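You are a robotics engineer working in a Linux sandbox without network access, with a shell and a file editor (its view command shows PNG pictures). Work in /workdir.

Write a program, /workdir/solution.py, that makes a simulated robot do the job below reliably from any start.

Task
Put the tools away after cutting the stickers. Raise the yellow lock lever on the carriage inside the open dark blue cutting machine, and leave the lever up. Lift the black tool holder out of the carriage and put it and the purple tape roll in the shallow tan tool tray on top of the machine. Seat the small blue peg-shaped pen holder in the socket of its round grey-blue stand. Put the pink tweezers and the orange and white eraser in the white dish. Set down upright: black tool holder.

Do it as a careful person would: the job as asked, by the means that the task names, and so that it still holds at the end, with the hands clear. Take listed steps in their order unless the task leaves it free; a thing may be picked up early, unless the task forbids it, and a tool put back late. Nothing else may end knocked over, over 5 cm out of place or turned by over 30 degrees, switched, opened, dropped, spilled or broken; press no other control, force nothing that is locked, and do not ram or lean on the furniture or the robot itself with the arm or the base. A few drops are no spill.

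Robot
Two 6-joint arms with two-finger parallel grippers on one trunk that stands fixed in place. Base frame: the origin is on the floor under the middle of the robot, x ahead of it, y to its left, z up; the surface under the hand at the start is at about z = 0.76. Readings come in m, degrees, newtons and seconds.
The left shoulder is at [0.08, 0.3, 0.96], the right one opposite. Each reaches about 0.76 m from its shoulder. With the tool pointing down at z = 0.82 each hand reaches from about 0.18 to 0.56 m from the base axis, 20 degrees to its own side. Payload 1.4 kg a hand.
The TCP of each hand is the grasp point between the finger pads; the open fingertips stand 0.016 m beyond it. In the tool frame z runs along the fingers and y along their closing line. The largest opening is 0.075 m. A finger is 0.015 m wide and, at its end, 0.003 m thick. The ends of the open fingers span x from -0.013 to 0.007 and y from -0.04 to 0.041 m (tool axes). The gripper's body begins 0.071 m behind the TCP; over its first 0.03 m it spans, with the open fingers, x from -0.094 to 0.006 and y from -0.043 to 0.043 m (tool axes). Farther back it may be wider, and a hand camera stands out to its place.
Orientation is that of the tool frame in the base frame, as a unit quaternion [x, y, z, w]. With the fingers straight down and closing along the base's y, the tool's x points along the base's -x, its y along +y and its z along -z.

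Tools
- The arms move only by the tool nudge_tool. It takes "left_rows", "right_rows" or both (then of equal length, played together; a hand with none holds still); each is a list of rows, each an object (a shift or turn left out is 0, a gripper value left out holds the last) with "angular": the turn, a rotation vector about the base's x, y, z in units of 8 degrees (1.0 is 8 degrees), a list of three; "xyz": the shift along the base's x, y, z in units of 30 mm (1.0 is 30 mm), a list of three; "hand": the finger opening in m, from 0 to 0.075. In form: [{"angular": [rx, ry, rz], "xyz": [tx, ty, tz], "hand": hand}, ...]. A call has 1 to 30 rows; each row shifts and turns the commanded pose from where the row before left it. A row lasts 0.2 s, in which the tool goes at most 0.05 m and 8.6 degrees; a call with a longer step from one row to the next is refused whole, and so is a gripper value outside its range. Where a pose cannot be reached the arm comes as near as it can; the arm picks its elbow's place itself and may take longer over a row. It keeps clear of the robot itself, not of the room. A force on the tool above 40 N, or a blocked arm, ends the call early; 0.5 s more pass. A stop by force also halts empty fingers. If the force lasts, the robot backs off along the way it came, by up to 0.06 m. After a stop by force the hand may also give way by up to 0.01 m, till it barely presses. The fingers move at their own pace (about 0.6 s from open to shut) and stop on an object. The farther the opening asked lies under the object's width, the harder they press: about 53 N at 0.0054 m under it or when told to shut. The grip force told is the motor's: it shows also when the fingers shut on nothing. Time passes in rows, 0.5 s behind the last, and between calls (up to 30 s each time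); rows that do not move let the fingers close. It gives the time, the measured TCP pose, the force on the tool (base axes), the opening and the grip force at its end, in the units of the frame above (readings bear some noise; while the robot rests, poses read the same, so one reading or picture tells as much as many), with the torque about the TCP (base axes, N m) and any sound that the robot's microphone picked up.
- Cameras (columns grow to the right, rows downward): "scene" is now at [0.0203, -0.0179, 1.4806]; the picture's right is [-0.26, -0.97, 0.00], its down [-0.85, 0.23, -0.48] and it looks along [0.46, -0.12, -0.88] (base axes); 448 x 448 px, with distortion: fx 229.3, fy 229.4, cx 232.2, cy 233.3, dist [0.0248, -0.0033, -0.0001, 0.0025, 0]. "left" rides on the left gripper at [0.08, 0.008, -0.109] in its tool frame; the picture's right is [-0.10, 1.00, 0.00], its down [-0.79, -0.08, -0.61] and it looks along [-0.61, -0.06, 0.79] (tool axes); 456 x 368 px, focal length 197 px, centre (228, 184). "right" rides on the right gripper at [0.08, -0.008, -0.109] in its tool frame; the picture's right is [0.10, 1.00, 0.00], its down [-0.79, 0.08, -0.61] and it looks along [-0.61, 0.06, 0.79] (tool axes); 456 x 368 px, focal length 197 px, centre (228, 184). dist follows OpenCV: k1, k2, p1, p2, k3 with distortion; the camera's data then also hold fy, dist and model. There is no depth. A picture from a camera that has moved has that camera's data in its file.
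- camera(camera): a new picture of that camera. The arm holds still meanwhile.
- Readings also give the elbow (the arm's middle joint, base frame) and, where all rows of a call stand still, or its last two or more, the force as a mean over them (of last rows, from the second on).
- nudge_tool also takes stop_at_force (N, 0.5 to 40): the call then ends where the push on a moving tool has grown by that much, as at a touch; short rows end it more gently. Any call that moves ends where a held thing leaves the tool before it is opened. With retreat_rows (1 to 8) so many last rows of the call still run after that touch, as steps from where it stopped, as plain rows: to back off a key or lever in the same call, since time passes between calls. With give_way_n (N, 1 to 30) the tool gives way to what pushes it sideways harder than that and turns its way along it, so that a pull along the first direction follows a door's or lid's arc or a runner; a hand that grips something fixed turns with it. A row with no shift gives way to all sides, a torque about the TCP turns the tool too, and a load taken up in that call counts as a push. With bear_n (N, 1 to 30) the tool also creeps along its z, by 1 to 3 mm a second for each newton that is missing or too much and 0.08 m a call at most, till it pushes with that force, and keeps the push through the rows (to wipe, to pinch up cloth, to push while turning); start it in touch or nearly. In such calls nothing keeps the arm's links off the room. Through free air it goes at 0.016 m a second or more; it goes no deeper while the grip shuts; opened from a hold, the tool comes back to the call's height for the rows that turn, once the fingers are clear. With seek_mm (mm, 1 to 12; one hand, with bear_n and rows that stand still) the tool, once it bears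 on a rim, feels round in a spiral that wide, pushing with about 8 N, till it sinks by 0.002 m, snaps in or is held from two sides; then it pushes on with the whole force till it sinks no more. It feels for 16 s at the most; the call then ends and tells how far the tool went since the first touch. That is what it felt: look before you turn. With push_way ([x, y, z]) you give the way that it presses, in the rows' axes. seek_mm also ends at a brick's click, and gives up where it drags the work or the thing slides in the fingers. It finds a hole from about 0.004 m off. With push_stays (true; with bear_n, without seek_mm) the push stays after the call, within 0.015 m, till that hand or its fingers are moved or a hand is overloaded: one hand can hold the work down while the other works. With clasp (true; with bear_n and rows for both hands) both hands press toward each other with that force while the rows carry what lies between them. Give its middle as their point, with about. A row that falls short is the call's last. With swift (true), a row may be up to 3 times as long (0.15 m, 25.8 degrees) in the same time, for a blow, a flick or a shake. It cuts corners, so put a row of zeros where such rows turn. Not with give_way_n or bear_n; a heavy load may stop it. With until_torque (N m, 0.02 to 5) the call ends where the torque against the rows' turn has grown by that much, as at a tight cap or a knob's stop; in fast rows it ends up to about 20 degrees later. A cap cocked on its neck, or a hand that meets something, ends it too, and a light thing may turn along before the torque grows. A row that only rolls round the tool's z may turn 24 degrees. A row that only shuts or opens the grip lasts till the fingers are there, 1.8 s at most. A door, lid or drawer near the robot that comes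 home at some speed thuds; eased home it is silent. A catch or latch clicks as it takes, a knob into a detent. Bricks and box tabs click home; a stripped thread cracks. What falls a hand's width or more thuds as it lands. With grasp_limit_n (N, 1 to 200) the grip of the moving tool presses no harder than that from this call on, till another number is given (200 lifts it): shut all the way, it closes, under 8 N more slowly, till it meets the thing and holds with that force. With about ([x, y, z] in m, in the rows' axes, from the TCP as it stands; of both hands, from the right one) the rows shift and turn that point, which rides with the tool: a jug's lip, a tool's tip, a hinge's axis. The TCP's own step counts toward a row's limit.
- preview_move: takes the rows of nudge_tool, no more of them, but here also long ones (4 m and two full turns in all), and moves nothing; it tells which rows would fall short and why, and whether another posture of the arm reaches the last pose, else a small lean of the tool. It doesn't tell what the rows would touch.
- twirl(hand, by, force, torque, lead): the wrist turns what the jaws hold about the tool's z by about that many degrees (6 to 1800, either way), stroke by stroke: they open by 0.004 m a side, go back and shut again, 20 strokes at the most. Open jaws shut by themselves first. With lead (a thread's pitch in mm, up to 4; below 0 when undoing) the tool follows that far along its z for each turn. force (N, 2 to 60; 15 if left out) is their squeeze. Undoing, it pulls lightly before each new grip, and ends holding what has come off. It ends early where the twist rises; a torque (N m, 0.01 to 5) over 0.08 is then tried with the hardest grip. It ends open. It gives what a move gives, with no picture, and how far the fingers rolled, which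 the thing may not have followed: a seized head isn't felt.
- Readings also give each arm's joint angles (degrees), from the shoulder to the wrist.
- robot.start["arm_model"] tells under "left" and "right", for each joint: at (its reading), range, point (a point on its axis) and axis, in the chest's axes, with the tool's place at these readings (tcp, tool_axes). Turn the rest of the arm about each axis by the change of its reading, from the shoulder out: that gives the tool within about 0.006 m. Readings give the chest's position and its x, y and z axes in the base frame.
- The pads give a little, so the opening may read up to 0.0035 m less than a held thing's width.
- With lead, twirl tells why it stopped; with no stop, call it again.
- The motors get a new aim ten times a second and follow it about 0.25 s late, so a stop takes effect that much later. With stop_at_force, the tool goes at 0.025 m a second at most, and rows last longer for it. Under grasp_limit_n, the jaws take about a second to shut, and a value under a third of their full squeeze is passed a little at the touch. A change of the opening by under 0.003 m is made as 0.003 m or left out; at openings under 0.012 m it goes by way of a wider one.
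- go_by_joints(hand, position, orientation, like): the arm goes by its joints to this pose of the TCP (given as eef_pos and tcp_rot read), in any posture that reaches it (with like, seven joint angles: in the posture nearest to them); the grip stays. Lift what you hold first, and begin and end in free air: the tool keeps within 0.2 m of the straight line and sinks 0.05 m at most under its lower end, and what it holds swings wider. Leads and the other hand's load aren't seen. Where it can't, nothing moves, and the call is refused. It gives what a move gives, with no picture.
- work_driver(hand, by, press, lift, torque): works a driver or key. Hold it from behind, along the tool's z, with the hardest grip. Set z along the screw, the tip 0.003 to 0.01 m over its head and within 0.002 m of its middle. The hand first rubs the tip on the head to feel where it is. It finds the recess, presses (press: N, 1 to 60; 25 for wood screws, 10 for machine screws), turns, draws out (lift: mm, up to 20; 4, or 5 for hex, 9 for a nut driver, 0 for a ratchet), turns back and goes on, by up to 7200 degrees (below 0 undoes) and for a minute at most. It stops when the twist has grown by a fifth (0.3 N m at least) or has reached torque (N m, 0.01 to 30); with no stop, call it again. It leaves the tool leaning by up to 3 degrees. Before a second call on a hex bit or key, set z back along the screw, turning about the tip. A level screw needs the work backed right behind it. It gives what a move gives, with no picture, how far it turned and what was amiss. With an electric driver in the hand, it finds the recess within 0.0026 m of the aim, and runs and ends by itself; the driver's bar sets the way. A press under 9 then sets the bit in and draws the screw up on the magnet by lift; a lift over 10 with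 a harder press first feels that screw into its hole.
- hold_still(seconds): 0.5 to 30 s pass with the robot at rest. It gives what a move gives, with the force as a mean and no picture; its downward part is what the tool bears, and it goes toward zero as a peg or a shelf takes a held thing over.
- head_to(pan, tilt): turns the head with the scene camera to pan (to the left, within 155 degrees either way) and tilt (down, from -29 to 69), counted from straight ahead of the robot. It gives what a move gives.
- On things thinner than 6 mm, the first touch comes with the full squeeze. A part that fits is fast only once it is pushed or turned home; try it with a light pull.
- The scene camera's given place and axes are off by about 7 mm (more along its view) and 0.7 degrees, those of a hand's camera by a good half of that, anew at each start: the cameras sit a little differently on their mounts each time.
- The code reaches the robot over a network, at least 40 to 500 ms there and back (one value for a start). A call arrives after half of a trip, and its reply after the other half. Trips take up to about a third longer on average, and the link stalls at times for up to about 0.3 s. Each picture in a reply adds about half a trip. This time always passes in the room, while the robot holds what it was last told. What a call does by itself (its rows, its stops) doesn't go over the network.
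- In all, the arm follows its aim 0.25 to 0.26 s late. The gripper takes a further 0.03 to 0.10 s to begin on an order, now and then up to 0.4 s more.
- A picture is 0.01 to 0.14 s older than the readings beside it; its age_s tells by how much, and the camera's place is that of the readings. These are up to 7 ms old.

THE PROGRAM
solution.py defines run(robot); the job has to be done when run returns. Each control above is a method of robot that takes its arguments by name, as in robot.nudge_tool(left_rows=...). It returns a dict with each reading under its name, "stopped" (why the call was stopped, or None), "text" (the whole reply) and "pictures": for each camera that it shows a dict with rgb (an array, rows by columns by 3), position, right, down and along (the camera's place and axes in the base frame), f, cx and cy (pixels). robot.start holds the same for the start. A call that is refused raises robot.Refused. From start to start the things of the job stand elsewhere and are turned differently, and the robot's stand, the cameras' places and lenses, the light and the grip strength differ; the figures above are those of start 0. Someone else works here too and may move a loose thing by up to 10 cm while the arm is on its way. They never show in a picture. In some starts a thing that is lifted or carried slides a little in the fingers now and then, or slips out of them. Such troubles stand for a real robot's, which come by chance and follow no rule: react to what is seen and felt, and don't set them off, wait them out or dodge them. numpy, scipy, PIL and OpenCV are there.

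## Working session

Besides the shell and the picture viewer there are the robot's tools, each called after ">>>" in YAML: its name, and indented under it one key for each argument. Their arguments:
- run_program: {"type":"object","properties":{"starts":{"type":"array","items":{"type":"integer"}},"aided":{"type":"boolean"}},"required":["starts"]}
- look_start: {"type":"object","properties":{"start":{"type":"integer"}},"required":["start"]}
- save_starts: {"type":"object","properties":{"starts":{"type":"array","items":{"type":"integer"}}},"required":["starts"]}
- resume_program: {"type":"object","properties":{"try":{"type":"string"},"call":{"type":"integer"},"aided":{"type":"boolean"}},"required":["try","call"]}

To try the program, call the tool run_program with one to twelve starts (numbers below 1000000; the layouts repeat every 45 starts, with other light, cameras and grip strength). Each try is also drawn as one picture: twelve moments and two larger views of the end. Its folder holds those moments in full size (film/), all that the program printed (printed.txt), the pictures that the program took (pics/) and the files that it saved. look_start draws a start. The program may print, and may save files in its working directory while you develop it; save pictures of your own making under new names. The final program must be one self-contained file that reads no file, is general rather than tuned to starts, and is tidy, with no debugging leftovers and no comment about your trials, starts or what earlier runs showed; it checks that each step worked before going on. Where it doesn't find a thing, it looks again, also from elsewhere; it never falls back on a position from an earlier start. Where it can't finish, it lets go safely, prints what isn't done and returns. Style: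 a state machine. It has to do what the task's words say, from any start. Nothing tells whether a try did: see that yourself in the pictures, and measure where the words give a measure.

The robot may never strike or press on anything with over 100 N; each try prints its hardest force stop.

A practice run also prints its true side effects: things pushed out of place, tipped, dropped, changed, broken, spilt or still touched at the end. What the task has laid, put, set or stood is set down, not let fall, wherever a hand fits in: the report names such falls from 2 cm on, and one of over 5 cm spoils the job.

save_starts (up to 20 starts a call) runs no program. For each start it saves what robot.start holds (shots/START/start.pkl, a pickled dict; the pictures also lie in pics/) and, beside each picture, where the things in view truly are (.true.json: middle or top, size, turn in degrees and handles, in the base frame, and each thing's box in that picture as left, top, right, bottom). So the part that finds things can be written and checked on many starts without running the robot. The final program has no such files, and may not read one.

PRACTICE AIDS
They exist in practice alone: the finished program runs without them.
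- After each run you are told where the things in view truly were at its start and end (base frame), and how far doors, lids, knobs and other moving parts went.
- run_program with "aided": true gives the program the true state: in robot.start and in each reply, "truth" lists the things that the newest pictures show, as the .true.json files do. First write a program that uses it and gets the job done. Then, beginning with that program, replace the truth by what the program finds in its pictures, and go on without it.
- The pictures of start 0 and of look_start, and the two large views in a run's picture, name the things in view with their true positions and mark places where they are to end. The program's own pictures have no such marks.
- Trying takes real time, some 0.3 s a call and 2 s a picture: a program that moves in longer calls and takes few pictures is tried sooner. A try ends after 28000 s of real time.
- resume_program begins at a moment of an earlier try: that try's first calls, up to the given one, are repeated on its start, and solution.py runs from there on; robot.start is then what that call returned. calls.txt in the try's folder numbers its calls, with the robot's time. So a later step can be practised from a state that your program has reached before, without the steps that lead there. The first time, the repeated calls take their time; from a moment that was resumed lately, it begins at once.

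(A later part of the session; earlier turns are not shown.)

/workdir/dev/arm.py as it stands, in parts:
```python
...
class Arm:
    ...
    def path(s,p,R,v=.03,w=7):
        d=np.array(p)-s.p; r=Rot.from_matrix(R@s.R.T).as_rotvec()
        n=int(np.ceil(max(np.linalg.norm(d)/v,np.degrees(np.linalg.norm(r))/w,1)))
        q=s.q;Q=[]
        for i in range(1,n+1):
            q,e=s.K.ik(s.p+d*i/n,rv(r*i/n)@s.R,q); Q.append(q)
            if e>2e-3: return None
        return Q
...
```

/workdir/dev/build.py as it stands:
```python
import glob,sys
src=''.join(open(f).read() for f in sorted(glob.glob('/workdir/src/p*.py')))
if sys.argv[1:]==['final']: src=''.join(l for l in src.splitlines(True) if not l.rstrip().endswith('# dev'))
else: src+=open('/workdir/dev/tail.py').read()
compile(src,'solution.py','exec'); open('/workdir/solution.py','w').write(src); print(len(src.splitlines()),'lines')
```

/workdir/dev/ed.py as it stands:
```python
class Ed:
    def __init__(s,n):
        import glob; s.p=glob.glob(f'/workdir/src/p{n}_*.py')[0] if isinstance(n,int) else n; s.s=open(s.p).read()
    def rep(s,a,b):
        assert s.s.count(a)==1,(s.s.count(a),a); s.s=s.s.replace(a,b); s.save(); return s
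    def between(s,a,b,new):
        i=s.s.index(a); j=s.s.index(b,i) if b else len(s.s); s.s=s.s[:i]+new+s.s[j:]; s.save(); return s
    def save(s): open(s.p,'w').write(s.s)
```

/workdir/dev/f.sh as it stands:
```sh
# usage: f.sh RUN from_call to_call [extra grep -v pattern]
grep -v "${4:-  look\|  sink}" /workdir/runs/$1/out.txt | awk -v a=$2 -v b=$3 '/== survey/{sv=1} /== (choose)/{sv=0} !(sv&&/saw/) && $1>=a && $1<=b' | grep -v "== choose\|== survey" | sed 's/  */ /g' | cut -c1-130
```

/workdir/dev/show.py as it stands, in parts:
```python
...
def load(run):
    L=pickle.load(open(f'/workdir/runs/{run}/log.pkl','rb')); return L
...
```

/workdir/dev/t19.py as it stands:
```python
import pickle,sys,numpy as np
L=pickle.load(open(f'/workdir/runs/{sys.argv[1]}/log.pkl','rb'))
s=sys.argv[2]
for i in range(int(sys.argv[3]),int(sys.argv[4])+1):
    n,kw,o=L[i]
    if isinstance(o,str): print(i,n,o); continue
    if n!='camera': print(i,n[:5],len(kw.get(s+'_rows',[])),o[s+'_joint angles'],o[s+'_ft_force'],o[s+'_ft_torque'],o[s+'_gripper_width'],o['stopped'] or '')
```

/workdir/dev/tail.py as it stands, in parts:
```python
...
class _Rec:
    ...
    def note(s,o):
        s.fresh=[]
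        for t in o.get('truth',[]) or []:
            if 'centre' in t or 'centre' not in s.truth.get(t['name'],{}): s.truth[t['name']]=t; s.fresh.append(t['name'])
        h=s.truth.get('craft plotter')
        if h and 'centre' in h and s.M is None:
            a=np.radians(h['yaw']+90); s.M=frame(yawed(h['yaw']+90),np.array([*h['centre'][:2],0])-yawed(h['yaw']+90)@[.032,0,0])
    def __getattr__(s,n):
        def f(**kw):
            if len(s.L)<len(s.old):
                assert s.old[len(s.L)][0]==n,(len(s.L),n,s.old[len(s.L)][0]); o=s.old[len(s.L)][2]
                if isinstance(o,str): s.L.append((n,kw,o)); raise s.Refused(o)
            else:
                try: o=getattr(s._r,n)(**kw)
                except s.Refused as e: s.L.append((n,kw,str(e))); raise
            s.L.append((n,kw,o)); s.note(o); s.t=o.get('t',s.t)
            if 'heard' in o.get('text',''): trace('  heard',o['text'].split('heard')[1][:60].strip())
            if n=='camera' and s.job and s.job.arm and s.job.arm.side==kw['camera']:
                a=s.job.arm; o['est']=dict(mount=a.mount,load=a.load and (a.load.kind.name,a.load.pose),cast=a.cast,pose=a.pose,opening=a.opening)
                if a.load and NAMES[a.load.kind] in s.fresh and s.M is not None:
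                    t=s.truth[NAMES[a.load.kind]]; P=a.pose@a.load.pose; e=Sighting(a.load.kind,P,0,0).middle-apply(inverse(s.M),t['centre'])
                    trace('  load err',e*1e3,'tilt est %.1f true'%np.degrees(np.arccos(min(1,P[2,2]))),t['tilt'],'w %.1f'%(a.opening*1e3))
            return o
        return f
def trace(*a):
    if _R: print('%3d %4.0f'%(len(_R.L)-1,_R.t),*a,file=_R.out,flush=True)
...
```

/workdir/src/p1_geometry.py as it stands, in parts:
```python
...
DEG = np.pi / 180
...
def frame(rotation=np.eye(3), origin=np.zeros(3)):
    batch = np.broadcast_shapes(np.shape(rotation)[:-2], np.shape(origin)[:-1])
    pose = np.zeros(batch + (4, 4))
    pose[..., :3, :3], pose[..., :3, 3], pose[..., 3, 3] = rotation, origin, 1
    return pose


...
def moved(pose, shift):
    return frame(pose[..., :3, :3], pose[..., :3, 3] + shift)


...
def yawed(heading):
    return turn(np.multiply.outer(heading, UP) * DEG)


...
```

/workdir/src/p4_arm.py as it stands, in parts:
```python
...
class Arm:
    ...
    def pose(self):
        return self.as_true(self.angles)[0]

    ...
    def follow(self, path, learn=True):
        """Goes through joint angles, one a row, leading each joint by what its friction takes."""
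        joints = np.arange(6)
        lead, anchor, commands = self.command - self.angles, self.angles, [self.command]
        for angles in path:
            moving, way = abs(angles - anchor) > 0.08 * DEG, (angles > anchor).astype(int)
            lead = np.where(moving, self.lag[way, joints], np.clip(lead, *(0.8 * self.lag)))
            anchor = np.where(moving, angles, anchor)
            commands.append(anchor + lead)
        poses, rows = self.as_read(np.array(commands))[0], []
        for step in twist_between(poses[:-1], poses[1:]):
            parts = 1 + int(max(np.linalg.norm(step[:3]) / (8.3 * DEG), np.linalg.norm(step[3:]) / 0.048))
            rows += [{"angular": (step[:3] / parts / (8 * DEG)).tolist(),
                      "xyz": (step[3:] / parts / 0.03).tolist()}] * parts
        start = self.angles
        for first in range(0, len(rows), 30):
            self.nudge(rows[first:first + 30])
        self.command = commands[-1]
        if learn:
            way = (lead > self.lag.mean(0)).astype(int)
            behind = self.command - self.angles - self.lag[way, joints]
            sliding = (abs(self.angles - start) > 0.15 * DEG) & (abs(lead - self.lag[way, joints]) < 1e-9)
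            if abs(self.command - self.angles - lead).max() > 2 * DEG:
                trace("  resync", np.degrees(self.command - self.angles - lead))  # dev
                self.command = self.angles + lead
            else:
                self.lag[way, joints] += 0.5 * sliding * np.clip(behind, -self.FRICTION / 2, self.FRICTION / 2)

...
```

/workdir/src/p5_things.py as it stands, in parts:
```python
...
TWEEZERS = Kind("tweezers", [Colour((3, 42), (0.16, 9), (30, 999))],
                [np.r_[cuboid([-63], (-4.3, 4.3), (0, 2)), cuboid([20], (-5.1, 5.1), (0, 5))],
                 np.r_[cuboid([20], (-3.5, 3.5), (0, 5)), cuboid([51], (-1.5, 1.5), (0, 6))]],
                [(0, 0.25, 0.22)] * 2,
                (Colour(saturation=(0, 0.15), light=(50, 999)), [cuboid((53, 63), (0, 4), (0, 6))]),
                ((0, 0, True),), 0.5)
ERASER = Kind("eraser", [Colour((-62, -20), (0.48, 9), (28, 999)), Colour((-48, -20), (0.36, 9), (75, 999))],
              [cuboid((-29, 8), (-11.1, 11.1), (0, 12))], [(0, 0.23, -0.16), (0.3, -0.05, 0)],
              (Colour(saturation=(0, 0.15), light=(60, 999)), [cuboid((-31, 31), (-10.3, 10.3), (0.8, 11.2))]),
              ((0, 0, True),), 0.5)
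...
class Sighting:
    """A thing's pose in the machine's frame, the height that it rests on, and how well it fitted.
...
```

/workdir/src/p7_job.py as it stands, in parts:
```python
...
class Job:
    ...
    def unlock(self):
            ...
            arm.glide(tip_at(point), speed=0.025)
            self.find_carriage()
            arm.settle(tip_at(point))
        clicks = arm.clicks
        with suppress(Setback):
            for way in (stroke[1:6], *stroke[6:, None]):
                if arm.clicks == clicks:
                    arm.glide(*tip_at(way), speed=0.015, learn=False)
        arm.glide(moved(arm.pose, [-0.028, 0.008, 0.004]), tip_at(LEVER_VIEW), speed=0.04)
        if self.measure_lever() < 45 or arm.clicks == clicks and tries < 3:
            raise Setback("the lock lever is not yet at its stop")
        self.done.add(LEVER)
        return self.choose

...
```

View /workdir/view/a.png

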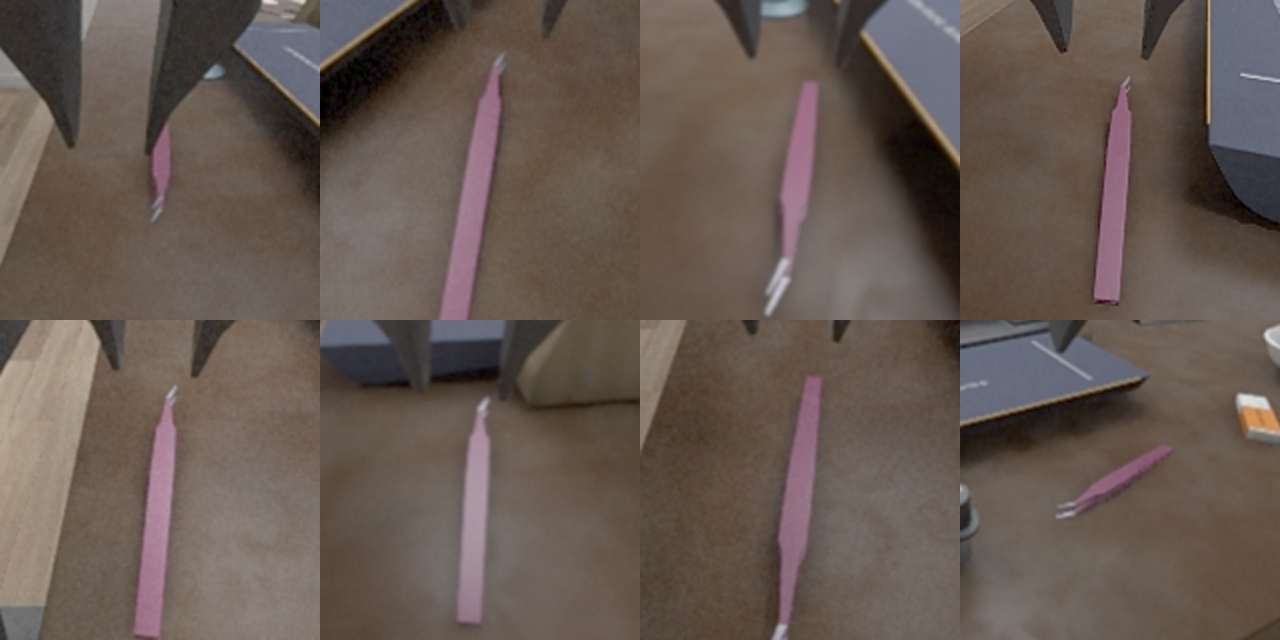

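```bash
cd /workdir && cat > /tmp/e7.py <<'EOF'
import sys; sys.path.insert(0,'/workdir/dev')
from ed import Ed
e=Ed(5)
e.rep("picture.pose[:3, 3]) > 0.35:","picture.pose[:3, 3]) > 0.38:")
e=Ed(7)
e.between("        if known and kind in (TWEEZERS, ERASER) and seen.score","        if not (known and known.exact) or seen.exact",'''        if known and known.exact and not seen.exact and seen.pose[:3, 0] @ known.pose[:3, 0] < -0.9:
            seen = Sighting(kind, seen.pose @ frame(yawed(180)), seen.floor, seen.score)
''')
EOF
python /tmp/e7.py; export OMP_NUM_THREADS=1; V=1 python dev/sim.py 0 12 & V=1 python dev/sim.py 0 1; wait; python dev/build.py
cat > dev/sum.sh <<'EOF'
# usage: sum.sh RUNPREFIX
for d in /workdir/runs/$1_start*; do echo "--- ${d##*/}: $(grep -h "SETBACK\|SLIDE\|resync\|heard\|Error\|cpu\|== put_aside\|== hunt" $d/out.txt | sed 's/  */ /g; s/SLIDE? tool xyz, tilt/SL/; s/^ //' | cut -d' ' -f1,3- | cut -c1-90 | tr '\n' ';' | cut -c1-${2:-700})"; done
EOF
sed -i 's/if abs(e-getattr(a.load,.was.,0)).max()>4:/if abs(e-getattr(a.load,"was",0)).max()>6:/' dev/tail.py; python dev/build.py
```

```text
12 OK 8s l -20/64 l -10/68 blac -10/68 z911 l -26/47 tape -19/79 z905 l -22/26 pen  -19/26 z789 r 103/29 twee 29/12 z795 r -47/23 eras 29/23/r11 z777   aside 0 stretch 0
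1 OK 8s l -15/61 l -10/62 blac -10/61 z911 l -80/50 tape -19/66 z900 l -30/26 pen  -19/26 z789 r 84/29 twee 39/12 z796 r 59/26 eras 39/26/r-11 z777   aside 0 stretch 0
1931 lines
1931 lines
```

>>> run_program:
  starts: [13,14,15,16,17,18,19,20]
  aided: true

```text
start 13: the program ran to its end; ended at 379 s after 199 calls; force stops 0; side effects: none; picture: runs/018_start13/film.png
truly, at the start (base frame, m): washi tape middle [0.424, 0.402, 0.767], turned -107.0 degrees; plotter tool tray top [0.753, 0.1, 0.886], turned -90.0 degrees; holder lock lever middle [0.678, -0.004, 0.84], turned to 0.0 degrees (shut 0.0, open 75.0); contour holder middle [0.679, 0.01, 0.829], turned -90.0 degrees; pen holder middle [0.519, 0.323, 0.785], turned 24.0 degrees; holder stand top [0.44, 0.1, 0.764], turned -90.0 degrees; craft tweezers middle [0.374, -0.13, 0.761], turned -135.0 degrees; sorting dish middle [0.508, -0.298, 0.781], turned 109.0 degrees; eraser middle [0.379, -0.224, 0.766], turned -77.0 degrees; tweezer leg middle [0.379, -0.125, 0.765], turned to -0.0 degrees (shut 0.0, open 3.0); holder stand middle [0.44, 0.1, 0.775], turned -90.0 degrees; plotter front cover middle [0.546, 0.0, 0.783], turned to 119.6 degrees (shut 0.0, open 120.0); start key middle [0.721, -0.14, 0.91], slid to -0.0 (shut 0.0, open 0.002); notebook cover middle [0.712, -0.458, 0.772], turned to -0.0 degrees (shut 0.0, open 180.0); feed key middle [0.721, -0.098, 0.91], slid to -0.0 (shut 0.0, open 0.002); data lead connector middle [0.657, 0.564, 0.764], turned 117.0 degrees
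truly, at the end (base frame, m): washi tape middle [0.75, 0.07, 0.893], turned -126.0 degrees; plotter tool tray top [0.753, 0.1, 0.886], turned -90.0 degrees; holder lock lever middle [0.688, -0.018, 0.84], turned to 75.0 degrees (shut 0.0, open 75.0); contour holder middle [0.755, 0.168, 0.911], turned -89.0 degrees; pen holder middle [0.438, 0.101, 0.789], turned 34.0 degrees; holder stand top [0.439, 0.1, 0.764], turned -89.0 degrees; craft tweezers middle [0.476, -0.295, 0.793], turned -155.0 degrees; sorting dish middle [0.508, -0.298, 0.781], turned 108.0 degrees; eraser middle [0.517, -0.306, 0.777], turned -137.0 degrees
truly, parts that move: holder lock lever turns from 0 (shut) to 75 (open) degrees: 0 at the start, 0 to 75 on the way, 75 at the end; tweezer leg turns from 0 (shut) to 3 (open) degrees: -0 at the start, -0 to 0.7 on the way, -0 at the end; plotter front cover turns from 0 (shut) to 120 (open) degrees: 119.6 at the start, 119.6 to 119.6 on the way, 119.6 at the end; start key slides from 0 (shut) to 2 (open) mm: -0 at the start, -0 to -0 on the way, -0 at the end; notebook cover turns from 0 (shut) to 180 (open) degrees: -0 at the start, -0 to -0 on the way, -0 at the end; feed key slides from 0 (shut) to 2 (open) mm: -0 at the start, -0 to -0 on the way, -0 at the end; plotter control panel turns from 12 (shut) to 62 (open) degrees: 12 at the start, 12 to 12 on the way, 12 at the end; plotter carriage slides from -52 (shut) to 252 (open) mm: 90 at the start, 90 to 90.5 on the way, 90.5 at the end

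start 14: the program ran to its end; ended at 366 s after 207 calls; force stops 0; side effects: none; picture: runs/018_start14/film.png
truly, at the start (base frame, m): washi tape middle [0.629, 0.372, 0.767], turned -125.0 degrees; plotter tool tray top [0.753, 0.1, 0.886], turned -90.0 degrees; holder lock lever middle [0.678, -0.004, 0.84], turned to 0.0 degrees (shut 0.0, open 75.0); contour holder middle [0.679, 0.01, 0.829], turned -90.0 degrees; pen holder middle [0.364, 0.292, 0.785], turned 90.0 degrees; holder stand top [0.44, 0.1, 0.764], turned -90.0 degrees; craft tweezers middle [0.374, -0.096, 0.761], turned -117.0 degrees; sorting dish middle [0.546, -0.387, 0.781], turned 178.0 degrees; eraser middle [0.446, -0.222, 0.766], turned 149.0 degrees; tweezer leg middle [0.378, -0.089, 0.765], turned to -0.0 degrees (shut 0.0, open 3.0); plotter front cover middle [0.546, 0.0, 0.783], turned to 119.6 degrees (shut 0.0, open 120.0); data lead connector middle [0.657, 0.564, 0.764], turned 117.0 degrees; start key middle [0.721, -0.14, 0.91], slid to -0.0 (shut 0.0, open 0.002); notebook cover middle [0.712, -0.458, 0.772], turned to -0.0 degrees (shut 0.0, open 180.0); feed key middle [0.721, -0.098, 0.91], slid to -0.0 (shut 0.0, open 0.002); plotter control panel middle [0.753, -0.126, 0.911], turned to 12.0 degrees (shut 12.0, open 62.0)
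truly, at the end (base frame, m): washi tape middle [0.749, 0.069, 0.893], turned -117.0 degrees; plotter tool tray top [0.753, 0.1, 0.886], turned -90.0 degrees; holder lock lever middle [0.688, -0.019, 0.84], turned to 75.0 degrees (shut 0.0, open 75.0); contour holder middle [0.751, 0.169, 0.911], turned -97.0 degrees; pen holder middle [0.438, 0.099, 0.789], turned 91.0 degrees; holder stand top [0.437, 0.099, 0.764], turned -89.0 degrees; craft tweezers middle [0.512, -0.378, 0.794], turned -167.0 degrees; sorting dish middle [0.546, -0.387, 0.781], turned 178.0 degrees; eraser middle [0.548, -0.398, 0.778], turned -152.0 degrees; tweezer leg middle [0.52, -0.377, 0.795], turned to -0.0 degrees (shut 0.0, open 3.0)
truly, parts that move: holder lock lever turns from 0 (shut) to 75 (open) degrees: 0 at the start, 0 to 75 on the way, 75 at the end; tweezer leg turns from 0 (shut) to 3 (open) degrees: -0 at the start, -0 to 0.4 on the way, -0 at the end; plotter front cover turns from 0 (shut) to 120 (open) degrees: 119.6 at the start, 119.6 to 119.6 on the way, 119.6 at the end; start key slides from 0 (shut) to 2 (open) mm: -0 at the start, -0 to -0 on the way, -0 at the end; notebook cover turns from 0 (shut) to 180 (open) degrees: -0 at the start, -0 to -0 on the way, -0 at the end; feed key slides from 0 (shut) to 2 (open) mm: -0 at the start, -0 to -0 on the way, -0 at the end; plotter control panel turns from 12 (shut) to 62 (open) degrees: 12 at the start, 12 to 12 on the way, 12 at the end; home key slides from 0 (shut) to 2 (open) mm: -0 at the start, -0 to -0 on the way, -0 at the end

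start 15: the program ran to its end; ended at 398 s after 203 calls; force stops 0; side effects: none; picture: runs/018_start15/film.png
truly, at the start (base frame, m): washi tape middle [0.418, 0.26, 0.767], turned -15.0 degrees; plotter tool tray top [0.753, 0.1, 0.886], turned -90.0 degrees; holder lock lever middle [0.678, -0.004, 0.84], turned to 0.0 degrees (shut 0.0, open 75.0); contour holder middle [0.679, 0.01, 0.829], turned -90.0 degrees; pen holder middle [0.419, 0.174, 0.785], turned -138.0 degrees; holder stand top [0.44, 0.1, 0.764], turned -90.0 degrees; craft tweezers middle [0.414, -0.245, 0.761], turned 180.0 degrees; sorting dish middle [0.524, -0.405, 0.781], turned 96.0 degrees; eraser middle [0.4, -0.374, 0.766], turned -32.0 degrees; tweezer leg middle [0.422, -0.245, 0.765], turned to -0.0 degrees (shut 0.0, open 3.0); holder stand middle [0.44, 0.1, 0.775], turned -90.0 degrees; plotter front cover middle [0.546, 0.0, 0.783], turned to 119.6 degrees (shut 0.0, open 120.0); notebook cover middle [0.712, -0.458, 0.772], turned to -0.0 degrees (shut 0.0, open 180.0); data lead connector middle [0.657, 0.564, 0.764], turned 117.0 degrees; plotter control panel middle [0.753, -0.126, 0.911], turned to 12.0 degrees (shut 12.0, open 62.0); data lead middle [0.735, 0.469, 0.763]
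truly, at the end (base frame, m): washi tape middle [0.751, 0.07, 0.893], turned -35.0 degrees; plotter tool tray top [0.753, 0.1, 0.886], turned -90.0 degrees; holder lock lever middle [0.688, -0.02, 0.84], turned to 75.0 degrees (shut 0.0, open 75.0); contour holder middle [0.749, 0.168, 0.911], turned -100.0 degrees; pen holder middle [0.443, 0.099, 0.789], turned -138.0 degrees; holder stand top [0.443, 0.099, 0.764], turned -89.0 degrees; craft tweezers middle [0.493, -0.395, 0.793], turned -171.0 degrees; sorting dish middle [0.524, -0.405, 0.781], turned 95.0 degrees; eraser middle [0.532, -0.416, 0.778], turned 29.0 degrees; tweezer leg middle [0.501, -0.394, 0.795], turned to -0.0 degrees (shut 0.0, open 3.0)
truly, parts that move: holder lock lever turns from 0 (shut) to 75 (open) degrees: 0 at the start, 0 to 75 on the way, 75 at the end; tweezer leg turns from 0 (shut) to 3 (open) degrees: -0 at the start, -0 to 0.7 on the way, -0 at the end; plotter front cover turns from 0 (shut) to 120 (open) degrees: 119.6 at the start, 119.6 to 119.6 on the way, 119.6 at the end; notebook cover turns from 0 (shut) to 180 (open) degrees: -0 at the start, -0 to -0 on the way, -0 at the end; plotter control panel turns from 12 (shut) to 62 (open) degrees: 12 at the start, 12 to 12 on the way, 12 at the end; plotter carriage slides from -52 (shut) to 252 (open) mm: 90 at the start, 90 to 92.2 on the way, 92.2 at the end; feed key slides from 0 (shut) to 2 (open) mm: -0 at the start, -0 to -0 on the way, -0 at the end; home key slides from 0 (shut) to 2 (open) mm: -0 at the start, -0 to -0 on the way, -0 at the end
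Setback: the tweezers has been moved

start 16: the program ran to its end; ended at 413 s after 210 calls; force stops 0; side effects: none; picture: runs/018_start16/film.png
truly, at the start (base frame, m): washi tape middle [0.524, 0.27, 0.767], turned 84.0 degrees; plotter tool tray top [0.703, 0.05, 0.886], turned -90.0 degrees; holder lock lever middle [0.628, -0.054, 0.84], turned to 0.0 degrees (shut 0.0, open 75.0); contour holder middle [0.629, -0.04, 0.829], turned -90.0 degrees; pen holder middle [0.294, 0.217, 0.785], turned -7.0 degrees; holder stand top [0.39, 0.05, 0.764], turned -90.0 degrees; craft tweezers middle [0.328, -0.159, 0.761], turned -64.0 degrees; sorting dish middle [0.49, -0.402, 0.781], turned -4.0 degrees; eraser middle [0.273, -0.416, 0.766], turned 88.0 degrees; tweezer leg middle [0.324, -0.153, 0.765], turned to -0.0 degrees (shut 0.0, open 3.0); holder stand middle [0.39, 0.05, 0.775], turned -90.0 degrees; plotter front cover middle [0.496, -0.05, 0.783], turned to 119.6 degrees (shut 0.0, open 120.0); data lead connector middle [0.607, 0.514, 0.764], turned 117.0 degrees; data lead middle [0.685, 0.419, 0.763]; plotter control panel middle [0.703, -0.176, 0.911], turned to 12.0 degrees (shut 12.0, open 62.0); notebook cover middle [0.662, -0.508, 0.772], turned to -0.0 degrees (shut 0.0, open 180.0)
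truly, at the end (base frame, m): washi tape middle [0.699, 0.018, 0.893], turned 93.0 degrees; plotter tool tray top [0.703, 0.05, 0.886], turned -90.0 degrees; holder lock lever middle [0.638, -0.069, 0.84], turned to 75.0 degrees (shut 0.0, open 75.0); contour holder middle [0.703, 0.119, 0.911], turned -88.0 degrees; pen holder middle [0.392, 0.049, 0.789], turned 23.0 degrees; holder stand top [0.392, 0.049, 0.764], turned -89.0 degrees; craft tweezers middle [0.464, -0.4, 0.793], turned 30.0 degrees; sorting dish middle [0.49, -0.402, 0.781], turned -4.0 degrees; eraser middle [0.496, -0.413, 0.777], turned -149.0 degrees; tweezer leg middle [0.459, -0.404, 0.799], turned to -0.0 degrees (shut 0.0, open 3.0)
truly, parts that move: holder lock lever turns from 0 (shut) to 75 (open) degrees: 0 at the start, 0 to 75 on the way, 75 at the end; tweezer leg turns from 0 (shut) to 3 (open) degrees: -0 at the start, -0 to -0 on the way, -0 at the end; plotter front cover turns from 0 (shut) to 120 (open) degrees: 119.6 at the start, 119.6 to 119.6 on the way, 119.6 at the end; plotter control panel turns from 12 (shut) to 62 (open) degrees: 12 at the start, 12 to 12 on the way, 12 at the end; notebook cover turns from 0 (shut) to 180 (open) degrees: -0 at the start, -0 to -0 on the way, -0 at the end; plotter carriage slides from -52 (shut) to 252 (open) mm: 90 at the start, 90 to 91 on the way, 91 at the end; power key slides from 0 (shut) to 2 (open) mm: -0 at the start, -0 to -0 on the way, -0 at the end; home key slides from 0 (shut) to 2 (open) mm: -0 at the start, -0 to -0 on the way, -0 at the end

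start 17: the program ran to its end; ended at 463 s after 205 calls; force stops 0; side effects: none; picture: runs/018_start17/film.png
truly, at the start (base frame, m): washi tape middle [0.286, 0.305, 0.767], turned -145.0 degrees; plotter tool tray top [0.653, 0.1, 0.886], turned -90.0 degrees; holder lock lever middle [0.578, -0.004, 0.84], turned to 0.0 degrees (shut 0.0, open 75.0); contour holder middle [0.579, 0.01, 0.829], turned -90.0 degrees; pen holder middle [0.382, 0.339, 0.785], turned -173.0 degrees; holder stand top [0.34, 0.1, 0.764], turned -90.0 degrees; craft tweezers middle [0.344, -0.096, 0.761], turned -103.0 degrees; sorting dish middle [0.397, -0.311, 0.781], turned -178.0 degrees; eraser middle [0.289, -0.322, 0.766], turned -41.0 degrees; holder stand middle [0.34, 0.1, 0.775], turned -90.0 degrees; tweezer leg middle [0.346, -0.088, 0.765], turned to -0.0 degrees (shut 0.0, open 3.0); start key middle [0.621, -0.14, 0.91], slid to -0.0 (shut 0.0, open 0.002); notebook cover middle [0.612, -0.458, 0.772], turned to -0.0 degrees (shut 0.0, open 180.0); flowered notebook middle [0.612, -0.458, 0.765], turned -104.0 degrees; feed key middle [0.621, -0.098, 0.91], slid to -0.0 (shut 0.0, open 0.002); plotter control panel middle [0.653, -0.126, 0.911], turned to 12.0 degrees (shut 12.0, open 62.0)
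truly, at the end (base frame, m): washi tape middle [0.649, 0.069, 0.893], turned -106.0 degrees; plotter tool tray top [0.653, 0.1, 0.886], turned -90.0 degrees; holder lock lever middle [0.588, -0.018, 0.84], turned to 75.0 degrees (shut 0.0, open 75.0); contour holder middle [0.649, 0.17, 0.911], turned -128.0 degrees; pen holder middle [0.337, 0.096, 0.789], turned -155.0 degrees; holder stand top [0.338, 0.096, 0.764], turned -89.0 degrees; craft tweezers middle [0.364, -0.305, 0.794], turned -153.0 degrees; sorting dish middle [0.397, -0.311, 0.781], turned -178.0 degrees; eraser middle [0.405, -0.318, 0.777], turned 42.0 degrees; tweezer leg middle [0.372, -0.301, 0.796], turned to -0.0 degrees (shut 0.0, open 3.0)
truly, parts that move: holder lock lever turns from 0 (shut) to 75 (open) degrees: 0 at the start, 0 to 75 on the way, 75 at the end; tweezer leg turns from 0 (shut) to 3 (open) degrees: -0 at the start, -0 to 0.1 on the way, -0 at the end; start key slides from 0 (shut) to 2 (open) mm: -0 at the start, -0 to -0 on the way, -0 at the end; notebook cover turns from 0 (shut) to 180 (open) degrees: -0 at the start, -0 to -0 on the way, -0 at the end; feed key slides from 0 (shut) to 2 (open) mm: -0 at the start, -0 to -0 on the way, -0 at the end; plotter control panel turns from 12 (shut) to 62 (open) degrees: 12 at the start, 12 to 12 on the way, 12 at the end; plotter front cover turns from 0 (shut) to 120 (open) degrees: 119.6 at the start, 119.6 to 119.6 on the way, 119.6 at the end; power key slides from 0 (shut) to 2 (open) mm: -0 at the start, -0 to -0 on the way, -0 at the end

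start 18: the program ran to its end; ended at 387 s after 202 calls; force stops 0; side effects: none; picture: runs/018_start18/film.png
truly, at the start (base frame, m): washi tape middle [0.451, 0.355, 0.767], turned -14.0 degrees; plotter tool tray top [0.703, 0.05, 0.886], turned -90.0 degrees; holder lock lever middle [0.628, -0.054, 0.84], turned to 0.0 degrees (shut 0.0, open 75.0); contour holder middle [0.629, -0.04, 0.829], turned -90.0 degrees; pen holder middle [0.303, 0.14, 0.785], turned 81.0 degrees; holder stand top [0.39, 0.05, 0.764], turned -90.0 degrees; craft tweezers middle [0.337, -0.174, 0.761], turned -108.0 degrees; sorting dish middle [0.468, -0.358, 0.781], turned -93.0 degrees; eraser middle [0.291, -0.329, 0.766], turned 170.0 degrees; tweezer leg middle [0.339, -0.167, 0.765], turned to -0.0 degrees (shut 0.0, open 3.0); holder stand middle [0.39, 0.05, 0.775], turned -90.0 degrees; plotter front cover middle [0.496, -0.05, 0.783], turned to 119.6 degrees (shut 0.0, open 120.0); data lead connector middle [0.607, 0.514, 0.764], turned 117.0 degrees; plotter control panel middle [0.703, -0.176, 0.911], turned to 12.0 degrees (shut 12.0, open 62.0); data lead middle [0.685, 0.419, 0.763]; notebook cover middle [0.662, -0.508, 0.772], turned to -0.0 degrees (shut 0.0, open 180.0)
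truly, at the end (base frame, m): washi tape middle [0.697, 0.019, 0.893], turned -4.0 degrees; plotter tool tray top [0.703, 0.05, 0.886], turned -90.0 degrees; holder lock lever middle [0.638, -0.069, 0.84], turned to 75.0 degrees (shut 0.0, open 75.0); contour holder middle [0.7, 0.118, 0.911], turned -87.0 degrees; pen holder middle [0.393, 0.052, 0.789], turned 100.0 degrees; holder stand top [0.392, 0.052, 0.764], turned -89.0 degrees; craft tweezers middle [0.441, -0.366, 0.793], turned -139.0 degrees; sorting dish middle [0.468, -0.358, 0.781], turned -93.0 degrees; eraser middle [0.476, -0.366, 0.777], turned -137.0 degrees; tweezer leg middle [0.447, -0.361, 0.795], turned to -0.0 degrees (shut 0.0, open 3.0)
truly, parts that move: holder lock lever turns from 0 (shut) to 75 (open) degrees: 0 at the start, 0 to 75 on the way, 75 at the end; tweezer leg turns from 0 (shut) to 3 (open) degrees: -0 at the start, -0 to -0 on the way, -0 at the end; plotter front cover turns from 0 (shut) to 120 (open) degrees: 119.6 at the start, 119.6 to 119.6 on the way, 119.6 at the end; plotter control panel turns from 12 (shut) to 62 (open) degrees: 12 at the start, 12 to 12 on the way, 12 at the end; notebook cover turns from 0 (shut) to 180 (open) degrees: -0 at the start, -0 to -0 on the way, -0 at the end; plotter carriage slides from -52 (shut) to 252 (open) mm: 90 at the start, 90 to 91.6 on the way, 91.6 at the end; power key slides from 0 (shut) to 2 (open) mm: -0 at the start, -0 to -0 on the way, -0 at the end; home key slides from 0 (shut) to 2 (open) mm: -0 at the start, -0 to -0 on the way, -0 at the end

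start 19: the program ran to its end; ended at 361 s after 198 calls; force stops 0; side effects: none; picture: runs/018_start19/film.png
truly, at the start (base frame, m): washi tape middle [0.608, 0.346, 0.767], turned 149.0 degrees; plotter tool tray top [0.753, 0.1, 0.886], turned -90.0 degrees; holder lock lever middle [0.678, -0.004, 0.84], turned to 0.0 degrees (shut 0.0, open 75.0); contour holder middle [0.679, 0.01, 0.829], turned -90.0 degrees; pen holder middle [0.423, 0.307, 0.785], turned -22.0 degrees; holder stand top [0.44, 0.1, 0.764], turned -90.0 degrees; craft tweezers middle [0.363, -0.071, 0.761], turned -31.0 degrees; sorting dish middle [0.512, -0.316, 0.781], turned -117.0 degrees; eraser middle [0.435, -0.422, 0.766], turned 173.0 degrees; tweezer leg middle [0.356, -0.067, 0.765], turned to -0.0 degrees (shut 0.0, open 3.0); plotter front cover middle [0.546, 0.0, 0.783], turned to 119.6 degrees (shut 0.0, open 120.0); data lead connector middle [0.657, 0.564, 0.764], turned 117.0 degrees; start key middle [0.721, -0.14, 0.91], slid to -0.0 (shut 0.0, open 0.002); notebook cover middle [0.712, -0.458, 0.772], turned to -0.0 degrees (shut 0.0, open 180.0); flowered notebook middle [0.712, -0.458, 0.765], turned -104.0 degrees; feed key middle [0.721, -0.098, 0.91], slid to -0.0 (shut 0.0, open 0.002)
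truly, at the end (base frame, m): washi tape middle [0.751, 0.07, 0.893], turned 158.0 degrees; plotter tool tray top [0.753, 0.1, 0.886], turned -90.0 degrees; holder lock lever middle [0.687, -0.021, 0.84], turned to 71.8 degrees (shut 0.0, open 75.0); contour holder middle [0.749, 0.169, 0.911], turned -100.0 degrees; pen holder middle [0.441, 0.101, 0.789], turned -12.0 degrees; holder stand top [0.441, 0.1, 0.764], turned -89.0 degrees; craft tweezers middle [0.506, -0.343, 0.795], turned 38.0 degrees; sorting dish middle [0.512, -0.316, 0.781], turned -117.0 degrees; eraser middle [0.502, -0.306, 0.778], turned -146.0 degrees; tweezer leg middle [0.497, -0.344, 0.797], turned to -0.0 degrees (shut 0.0, open 3.0)
truly, parts that move: holder lock lever turns from 0 (shut) to 75 (open) degrees: 0 at the start, 0 to 75 on the way, 71.8 at the end; tweezer leg turns from 0 (shut) to 3 (open) degrees: -0 at the start, -0 to -0 on the way, -0 at the end; plotter front cover turns from 0 (shut) to 120 (open) degrees: 119.6 at the start, 119.6 to 119.6 on the way, 119.6 at the end; start key slides from 0 (shut) to 2 (open) mm: -0 at the start, -0 to -0 on the way, -0 at the end; notebook cover turns from 0 (shut) to 180 (open) degrees: -0 at the start, -0 to -0 on the way, -0 at the end; feed key slides from 0 (shut) to 2 (open) mm: -0 at the start, -0 to -0 on the way, -0 at the end; plotter control panel turns from 12 (shut) to 62 (open) degrees: 12 at the start, 12 to 12 on the way, 12 at the end; home key slides from 0 (shut) to 2 (open) mm: -0 at the start, -0 to -0 on the way, -0 at the end

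start 20: the program ran to its end; ended at 443 s after 213 calls; force stops 0; side effects: none; picture: runs/018_start20/film.png
truly, at the start (base frame, m): washi tape middle [0.432, 0.42, 0.767], turned -72.0 degrees; plotter tool tray top [0.803, 0.15, 0.886], turned -90.0 degrees; holder lock lever middle [0.728, 0.046, 0.84], turned to 0.0 degrees (shut 0.0, open 75.0); contour holder middle [0.729, 0.06, 0.829], turned -90.0 degrees; pen holder middle [0.545, 0.306, 0.785], turned -159.0 degrees; holder stand top [0.49, 0.15, 0.764], turned -90.0 degrees; craft tweezers middle [0.417, -0.184, 0.761], turned 141.0 degrees; sorting dish middle [0.563, -0.393, 0.781], turned -64.0 degrees; eraser middle [0.434, -0.342, 0.766], turned -129.0 degrees; tweezer leg middle [0.423, -0.189, 0.765], turned to -0.0 degrees (shut 0.0, open 3.0); notebook cover middle [0.762, -0.408, 0.772], turned to -0.0 degrees (shut 0.0, open 180.0); flowered notebook middle [0.762, -0.408, 0.765], turned -104.0 degrees; home key middle [0.771, -0.132, 0.91], slid to -0.0 (shut 0.0, open 0.002); plotter front cover middle [0.596, 0.05, 0.783], turned to 119.6 degrees (shut 0.0, open 120.0); holder stand middle [0.49, 0.15, 0.775], turned -90.0 degrees
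truly, at the end (base frame, m): washi tape middle [0.796, 0.121, 0.893], turned -72.0 degrees; plotter tool tray top [0.803, 0.15, 0.886], turned -90.0 degrees; holder lock lever middle [0.738, 0.033, 0.84], turned to 75.0 degrees (shut 0.0, open 75.0); contour holder middle [0.792, 0.219, 0.911], turned -76.0 degrees; pen holder middle [0.494, 0.148, 0.789], turned -140.0 degrees; holder stand top [0.493, 0.148, 0.764], turned -89.0 degrees; craft tweezers middle [0.573, -0.367, 0.795], turned -148.0 degrees; sorting dish middle [0.563, -0.393, 0.781], turned -63.0 degrees; eraser middle [0.566, -0.406, 0.778], turned -150.0 degrees
truly, parts that move: holder lock lever turns from 0 (shut) to 75 (open) degrees: 0 at the start, 0 to 75 on the way, 75 at the end; tweezer leg turns from 0 (shut) to 3 (open) degrees: -0 at the start, -0 to 0.1 on the way, -0 at the end; notebook cover turns from 0 (shut) to 180 (open) degrees: -0 at the start, -0 to -0 on the way, -0 at the end; home key slides from 0 (shut) to 2 (open) mm: -0 at the start, -0 to -0 on the way, -0 at the end; plotter front cover turns from 0 (shut) to 120 (open) degrees: 119.6 at the start, 119.6 to 119.6 on the way, 119.6 at the end; start key slides from 0 (shut) to 2 (open) mm: -0 at the start, -0 to -0 on the way, -0 at the end; plotter carriage slides from -52 (shut) to 252 (open) mm: 90 at the start, 88.8 to 90.3 on the way, 88.8 at the end; feed key slides from 0 (shut) to 2 (open) mm: -0 at the start, -0 to -0 on the way, -0 at the end
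```

```bash
cd /workdir && bash dev/sum.sh 018
```

```text
--- 018_start13: 30 heard : click;84 resync [ 0. -0.3 2.2 -1.3 0.4 0.1];85 resync [-0. 0.2 -2.2 1.6 -0.2 0.1];199 cpu 20;
--- 018_start14: 30 heard : click;190 SL [ 8.4 -0.7 -3.3 -0.4] w 21.4;207 cpu 21;
--- 018_start15: 29 heard : click;138 SETBACK the tweezers has been moved;203 cpu 24;
--- 018_start16: 31 heard : click;210 cpu 23;
--- 018_start17: 31 heard : click;205 cpu 21;
--- 018_start18: 29 heard : click;202 cpu 21;
--- 018_start19: 32 heard : click;184 SL [ 8.9 -1. -4.4 -0.3] w 21.4;198 cpu 19;
--- 018_start20: 31 heard : click;88 resync [-0.1 1.9 -3.5 1.7 -0.1 -0.2];89 resync [ 0.2 -1.4 2.2 -0.5 0. 0.1];198 SL [ 7.5 0.6 -4.7 0.3] w 21.4;213 cpu 18;
```

```bash
cd /workdir && python - <<'EOF'
import pickle
L=pickle.load(open('runs/018_start19/log.pkl','rb')); last=None
for i,(n,kw,o) in enumerate(L):
    for t in o.get('truth') or []:
        if t['name']=='holder lock lever' and t['now']!=last: last=t['now']; print(i,n,last,end='; ')
EOF
echo; bash dev/f.sh 018_start19 26 50 "  look"; bash dev/f.sh 018_start13 80 92 "xxx"; python dev/t19.py 018_start13 left 81 90; cat dev/t20.py | head -20
```

```text
0 start 0.0; 29 nudge_tool 26.4; 30 nudge_tool 45.8; 31 nudge_tool 63.9; 32 nudge_tool 75.0; 33 nudge_tool 71.5; 48 nudge_tool 71.6; 50 nudge_tool 71.7; 56 nudge_tool 71.8; 
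 32 64 heard : click
 34 67 carriage 0.65 28 -3.1
 34 67 lever angle 75
 34 67 == approach black tool holder
 34 67 plan left -0/62
 34 67 == extract black tool holder
 35 70 travelled -0/62 [-54.3 6.9 872.2] [-0.3 -0.1 0.1 1.2 -0.7 2.5]
 37 72 carriage 0.73 33 -3.3
 39 74 carriage 0.58 21 -3.3
 47 83 closing [-0.2 -0.4 0.1 1.6 -1.3 3.3]
 48 84 closed 16.3 [-0.2 -0.4 0.1 1.7 -0.5 2.9]
 49 87 lifted [ 0. 0.2 0. 0.4 -0.2 21.4]
 50 91 == carry black tool holder
 80 148 == carry tape roll
 82 159 travelled -20/66 [ 53.3 77.1 951.8] [ 0. 0.7 0.2 -0.4 -0.4 -5.4]
 83 159 load err [ 1.1 -0.7 0.1] tilt est 15.4 true 15 w 44.6
 83 159 look left True 0.96 131 [ 0.1 -0.3 -0. 0.8 0.1 -1.4]
 83 159 == set_down tape roll
 84 161 resync [ 0. -0.3 2.2 -1.3 0.4 0.1]
 85 163 resync [-0. 0.2 -2.2 1.6 -0.2 0.1]
 88 167 sink [-0. 0.1 0.1 0.2 0.2 0.4]
 89 169 sink [-0.2 -0.2 0.1 0.7 -0.2 3.3]
 90 170 sink [-0.1 -0.5 -0.1 1.1 -0.6 5.4]
81 nudge 30 [8.3, 46.8, 0.0, 51.7, 18.3, 82.3, -2.9] [-11.4, 1.8, -3.0] [-0.02, -0.06, -0.04] 0.0446 
82 nudge 16 [17.2, 61.8, 0.0, 41.0, 10.5, 85.6, 0.5] [0.0, -0.2, -1.8] [0.03, 0.01, -0.02] 0.0446 
84 nudge 7 [17.2, 65.9, 0.0, 38.9, 7.5, 85.3, 0.4] [-4.8, 1.4, 1.1] [-0.03, 0.09, 0.03] 0.0446 
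85 nudge 4 [17.2, 65.5, 0.0, 43.0, 4.8, 85.8, 0.3] [-4.6, 1.0, -1.4] [-0.05, -0.05, -0.01] 0.0446 
86 nudge 5 [17.3, 66.0, 0.0, 39.1, 7.5, 85.6, 0.4] [-10.2, 3.1, 0.4] [-0.02, -0.06, 0.0] 0.0446 
87 nudge 3 [17.2, 66.1, 0.0, 39.8, 7.0, 85.6, 0.6] [8.8, -1.8, -0.4] [0.02, 0.05, 0.02] 0.0446 
88 nudge 7 [17.2, 66.1, 0.0, 42.1, 4.7, 85.6, 0.6] [8.4, -2.3, 0.2] [0.02, 0.07, 0.02] 0.0446 
89 nudge 3 [17.2, 66.1, 0.0, 42.4, 4.1, 85.6, 0.6] [6.5, -1.6, 0.9] [-0.05, 0.02, 0.02] 0.0446 
90 nudge 5 [17.2, 66.2, 0.0, 42.7, 3.5, 85.6, 0.4] [1.7, -0.9, 2.2] [0.03, 0.12, -0.01] 0.0446 
from t12 import *
L=pickle.load(open(f'/workdir/runs/{sys.argv[1]}/log.pkl','rb')); s=sys.argv[2]
a=Arm(types.SimpleNamespace(start=L[0][2]),s); P=a.read_pose.copy(); q=a.angles
show=set(map(int,sys.argv[3:]))
for i,(n,kw,o) in enumerate(L[1:],1):
    if isinstance(o,str) or n in('camera','head_to'): continue
    qs=[]
    for r in kw.get(s+'_rows',[]):
        P=twisted(P,np.r_[np.array(r.get('angular',[0,0,0]))*8*DEG,np.array(r.get('xyz',[0,0,0]))*.03]); q,ok=a.solve(P,q,a.as_read,-5*DEG); qs.append(q[2]/DEG)
    a.take_readings(o)
    if i in show or (not show and a.angles[2]<30*DEG): print(i,'cmd',q/DEG,'act-cmd',(a.angles-q)/DEG,fmt(P,a.read_pose)[3:],np.round(qs[-6:]))
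    if o['stopped'] or n=='go_by_joints': P=a.read_pose.copy(); q=a.angles
```

```bash
cd /workdir && bash dev/f.sh 018_start14 180 193 "xxx"; bash dev/f.sh 018_start19 177 187 "  look"; python - <<'EOF'
import pickle
for r,a,b in (('018_start14',183,194),('018_start19',178,188)):
  L=pickle.load(open(f'runs/{r}/log.pkl','rb'))
  for i in range(a,b):
    o=L[i][2]
    for t in o.get('truth') or []:
        if t['name']=='eraser': print(i,L[i][0][:3],t.get('centre'),t.get('tilt'),o.get('right_eef_pos'),o.get('right_gripper_width'))
EOF
```

```text
181 321 look right True 1.00 126 [ 0.1 0.1 -0. 0.2 0.1 0.5]
181 321 saw eraser 0.76* [-227 -226 767] hd 147 err [ 6.4 -3.8]
181 321 == grasp eraser
183 323 look right True 1.00 117 [ 0. -0. 0.2 -0.9 1.8 0.2]
183 323 saw eraser 0.78* [-226 -227 767] hd 150 err [ 7.5 -5. ]
186 328 sink [ 0.1 -0.2 -0.1 1. 0.6 1.1]
187 330 sink [ 0.1 -0.3 -0.1 0.9 0.7 4.1]
188 330 closing [ 0.1 -0.3 0.1 0.7 1.4 -0.6]
189 333 closed 21.4 [ 0. -0. -0.1 0.4 1.2 -0.4]
190 335 SLIDE? tool xyz, tilt [ 8.4 -0.7 -3.3 -0.4] w 21.4
190 335 == carry eraser
191 341 travelled 30/23/r-11 [-156.5 -404.6 837.2] [ 0.2 -0.1 -0.1 0.5 0.2 1.2]
192 341 load err [7.3 3.7 0.7] tilt est 10.9 true 11 w 21.4
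192 341 look right True 0.86 87 [ 0.2 -0.1 0.1 0.4 1.2 -0.1]
192 341 not seen dish 0.43 [-135.9 -360.2 780.5]
193 343 travelled 30/24/r-11 [-112.6 -379.5 858.4] [ 0.3 -0.1 -0.2 0.2 0.5 0.5]
179 326 sink [-0. 0. -0. 0.2 -0.1 0.5]
180 327 sink [-0. 0. -0. 0.3 0. 2.8]
181 328 sink [-0.1 0. 0.1 0.6 0.6 5.4]
182 329 closing [ 0.1 0. -0. 0.5 0.2 -2.1]
183 331 closed 21.4 [ 0. 0. 0.1 1. 0.1 -1.6]
184 334 SLIDE? tool xyz, tilt [ 8.9 -1. -4.4 -0.3] w 21.4
184 334 == carry eraser
185 338 travelled 30/26/r11 [-181.2 -305.4 834.3] [-0.2 -0. 0. 0.5 -1. 0.2]
186 338 load err [ 7.8 8.2 -1.3] tilt est 10.8 true 11 w 21.4
186 338 saw dish 0.78* [-166 -314 780] hd -0 err [1.4 2.3]
186 338 == set_down eraser
183 cam [0.446, -0.222, 0.766] 0 None None
184 nud [0.446, -0.222, 0.766] 0 [0.4353, -0.2201, 0.7982] 0.0419
185 nud [0.446, -0.222, 0.766] 0 [0.4399, -0.2189, 0.7835] 0.0419
186 nud [0.446, -0.222, 0.766] 0 [0.44, -0.2187, 0.7756] 0.0419
187 nud [0.446, -0.222, 0.766] 0 [0.44, -0.2186, 0.7756] 0.0419
188 nud [0.446, -0.222, 0.766] 0 [0.4398, -0.2179, 0.7759] 0.0419
189 nud [0.446, -0.222, 0.766] 0 [0.4394, -0.2181, 0.7761] 0.0214
190 nud [0.437, -0.224, 0.81] 0 [0.431, -0.2202, 0.8202] 0.0214
191 nud [0.533, -0.401, 0.825] 11 [0.5259, -0.4045, 0.8352] 0.0214
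192 cam [0.533, -0.401, 0.825] 11 None None
193 nud [0.576, -0.379, 0.845] 11 [0.5692, -0.3801, 0.8556] 0.0214
178 nud [0.435, -0.422, 0.766] 0 [0.4469, -0.4234, 0.7826] 0.0419
179 nud [0.435, -0.422, 0.766] 0 [0.4465, -0.423, 0.7739] 0.0419
180 nud [0.435, -0.422, 0.766] 0 [0.4466, -0.4229, 0.7732] 0.0419
181 nud [0.435, -0.422, 0.766] 0 [0.4469, -0.4223, 0.7728] 0.0419
182 nud [0.435, -0.422, 0.766] 0 [0.4468, -0.4227, 0.7733] 0.0419
183 nud [0.435, -0.422, 0.766] 0 [0.4473, -0.4228, 0.7738] 0.0214
184 nud [0.427, -0.419, 0.81] 0 [0.4392, -0.42, 0.8188] 0.0214
185 nud [0.49, -0.312, 0.823] 11 [0.5014, -0.3073, 0.8319] 0.0214
186 cam [0.49, -0.312, 0.823] 11 None None
187 nud [0.498, -0.308, 0.789] 11 [0.5099, -0.3042, 0.7984] 0.0214
```

```bash
cd /workdir && cat > /tmp/e8.py <<'EOF'
import sys; sys.path.insert(0,'/workdir/dev')
from ed import Ed
e=Ed(4)
e.rep("lead).max() > 2 * DEG:","lead).max() > 4.5 * DEG:")
e=Ed(7)
e.rep("moved(arm.pose, [-0.028, 0.008, 0.004])","moved(arm.pose, [-0.028, 0, 0.004])")
e=Ed('/workdir/dev/tail.py')
e.rep('''            s.L.append((n,kw,o)); s.note(o);''','''                o=s.fault(n,kw,o)
            s.L.append((n,kw,o)); s.note(o);''')
e.rep('''    def __getattr__(s,n):''','''    def fault(s,n,kw,o):
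        import os,json
        if not hasattr(s,'faults'):
            F=json.load(open('/workdir/dev/faults.json')) if os.path.exists('/workdir/dev/faults.json') else {}
            s.faults=dict(F.get(os.getcwd().split('start')[-1].split('/')[0],F.get('any',{}))); trace('faults',os.getcwd(),s.faults) if F else 0
        a=s.job and s.job.arm
        if n=='nudge_tool' and a and a.load and a.load.kind.name in s.faults:
            k=a.load.kind.name; s.faults[k]-=1
            if s.faults[k]<=0:
                del s.faults[k]; trace('INJECT drop',k,a.pose[:3,3]*1e3)
                s._r.nudge_tool(**{a.side+'_rows':[{'hand':min(.075,a.opening+.02)},{},{}]}); o=s._r.nudge_tool(**{a.side+'_rows':[{'hand':0.},{},{},{}]})
        return o
    def __getattr__(s,n):''')
EOF
python /tmp/e8.py; python dev/build.py; echo '{"none":{}}' > dev/faults.json
```

```text
1944 lines
```

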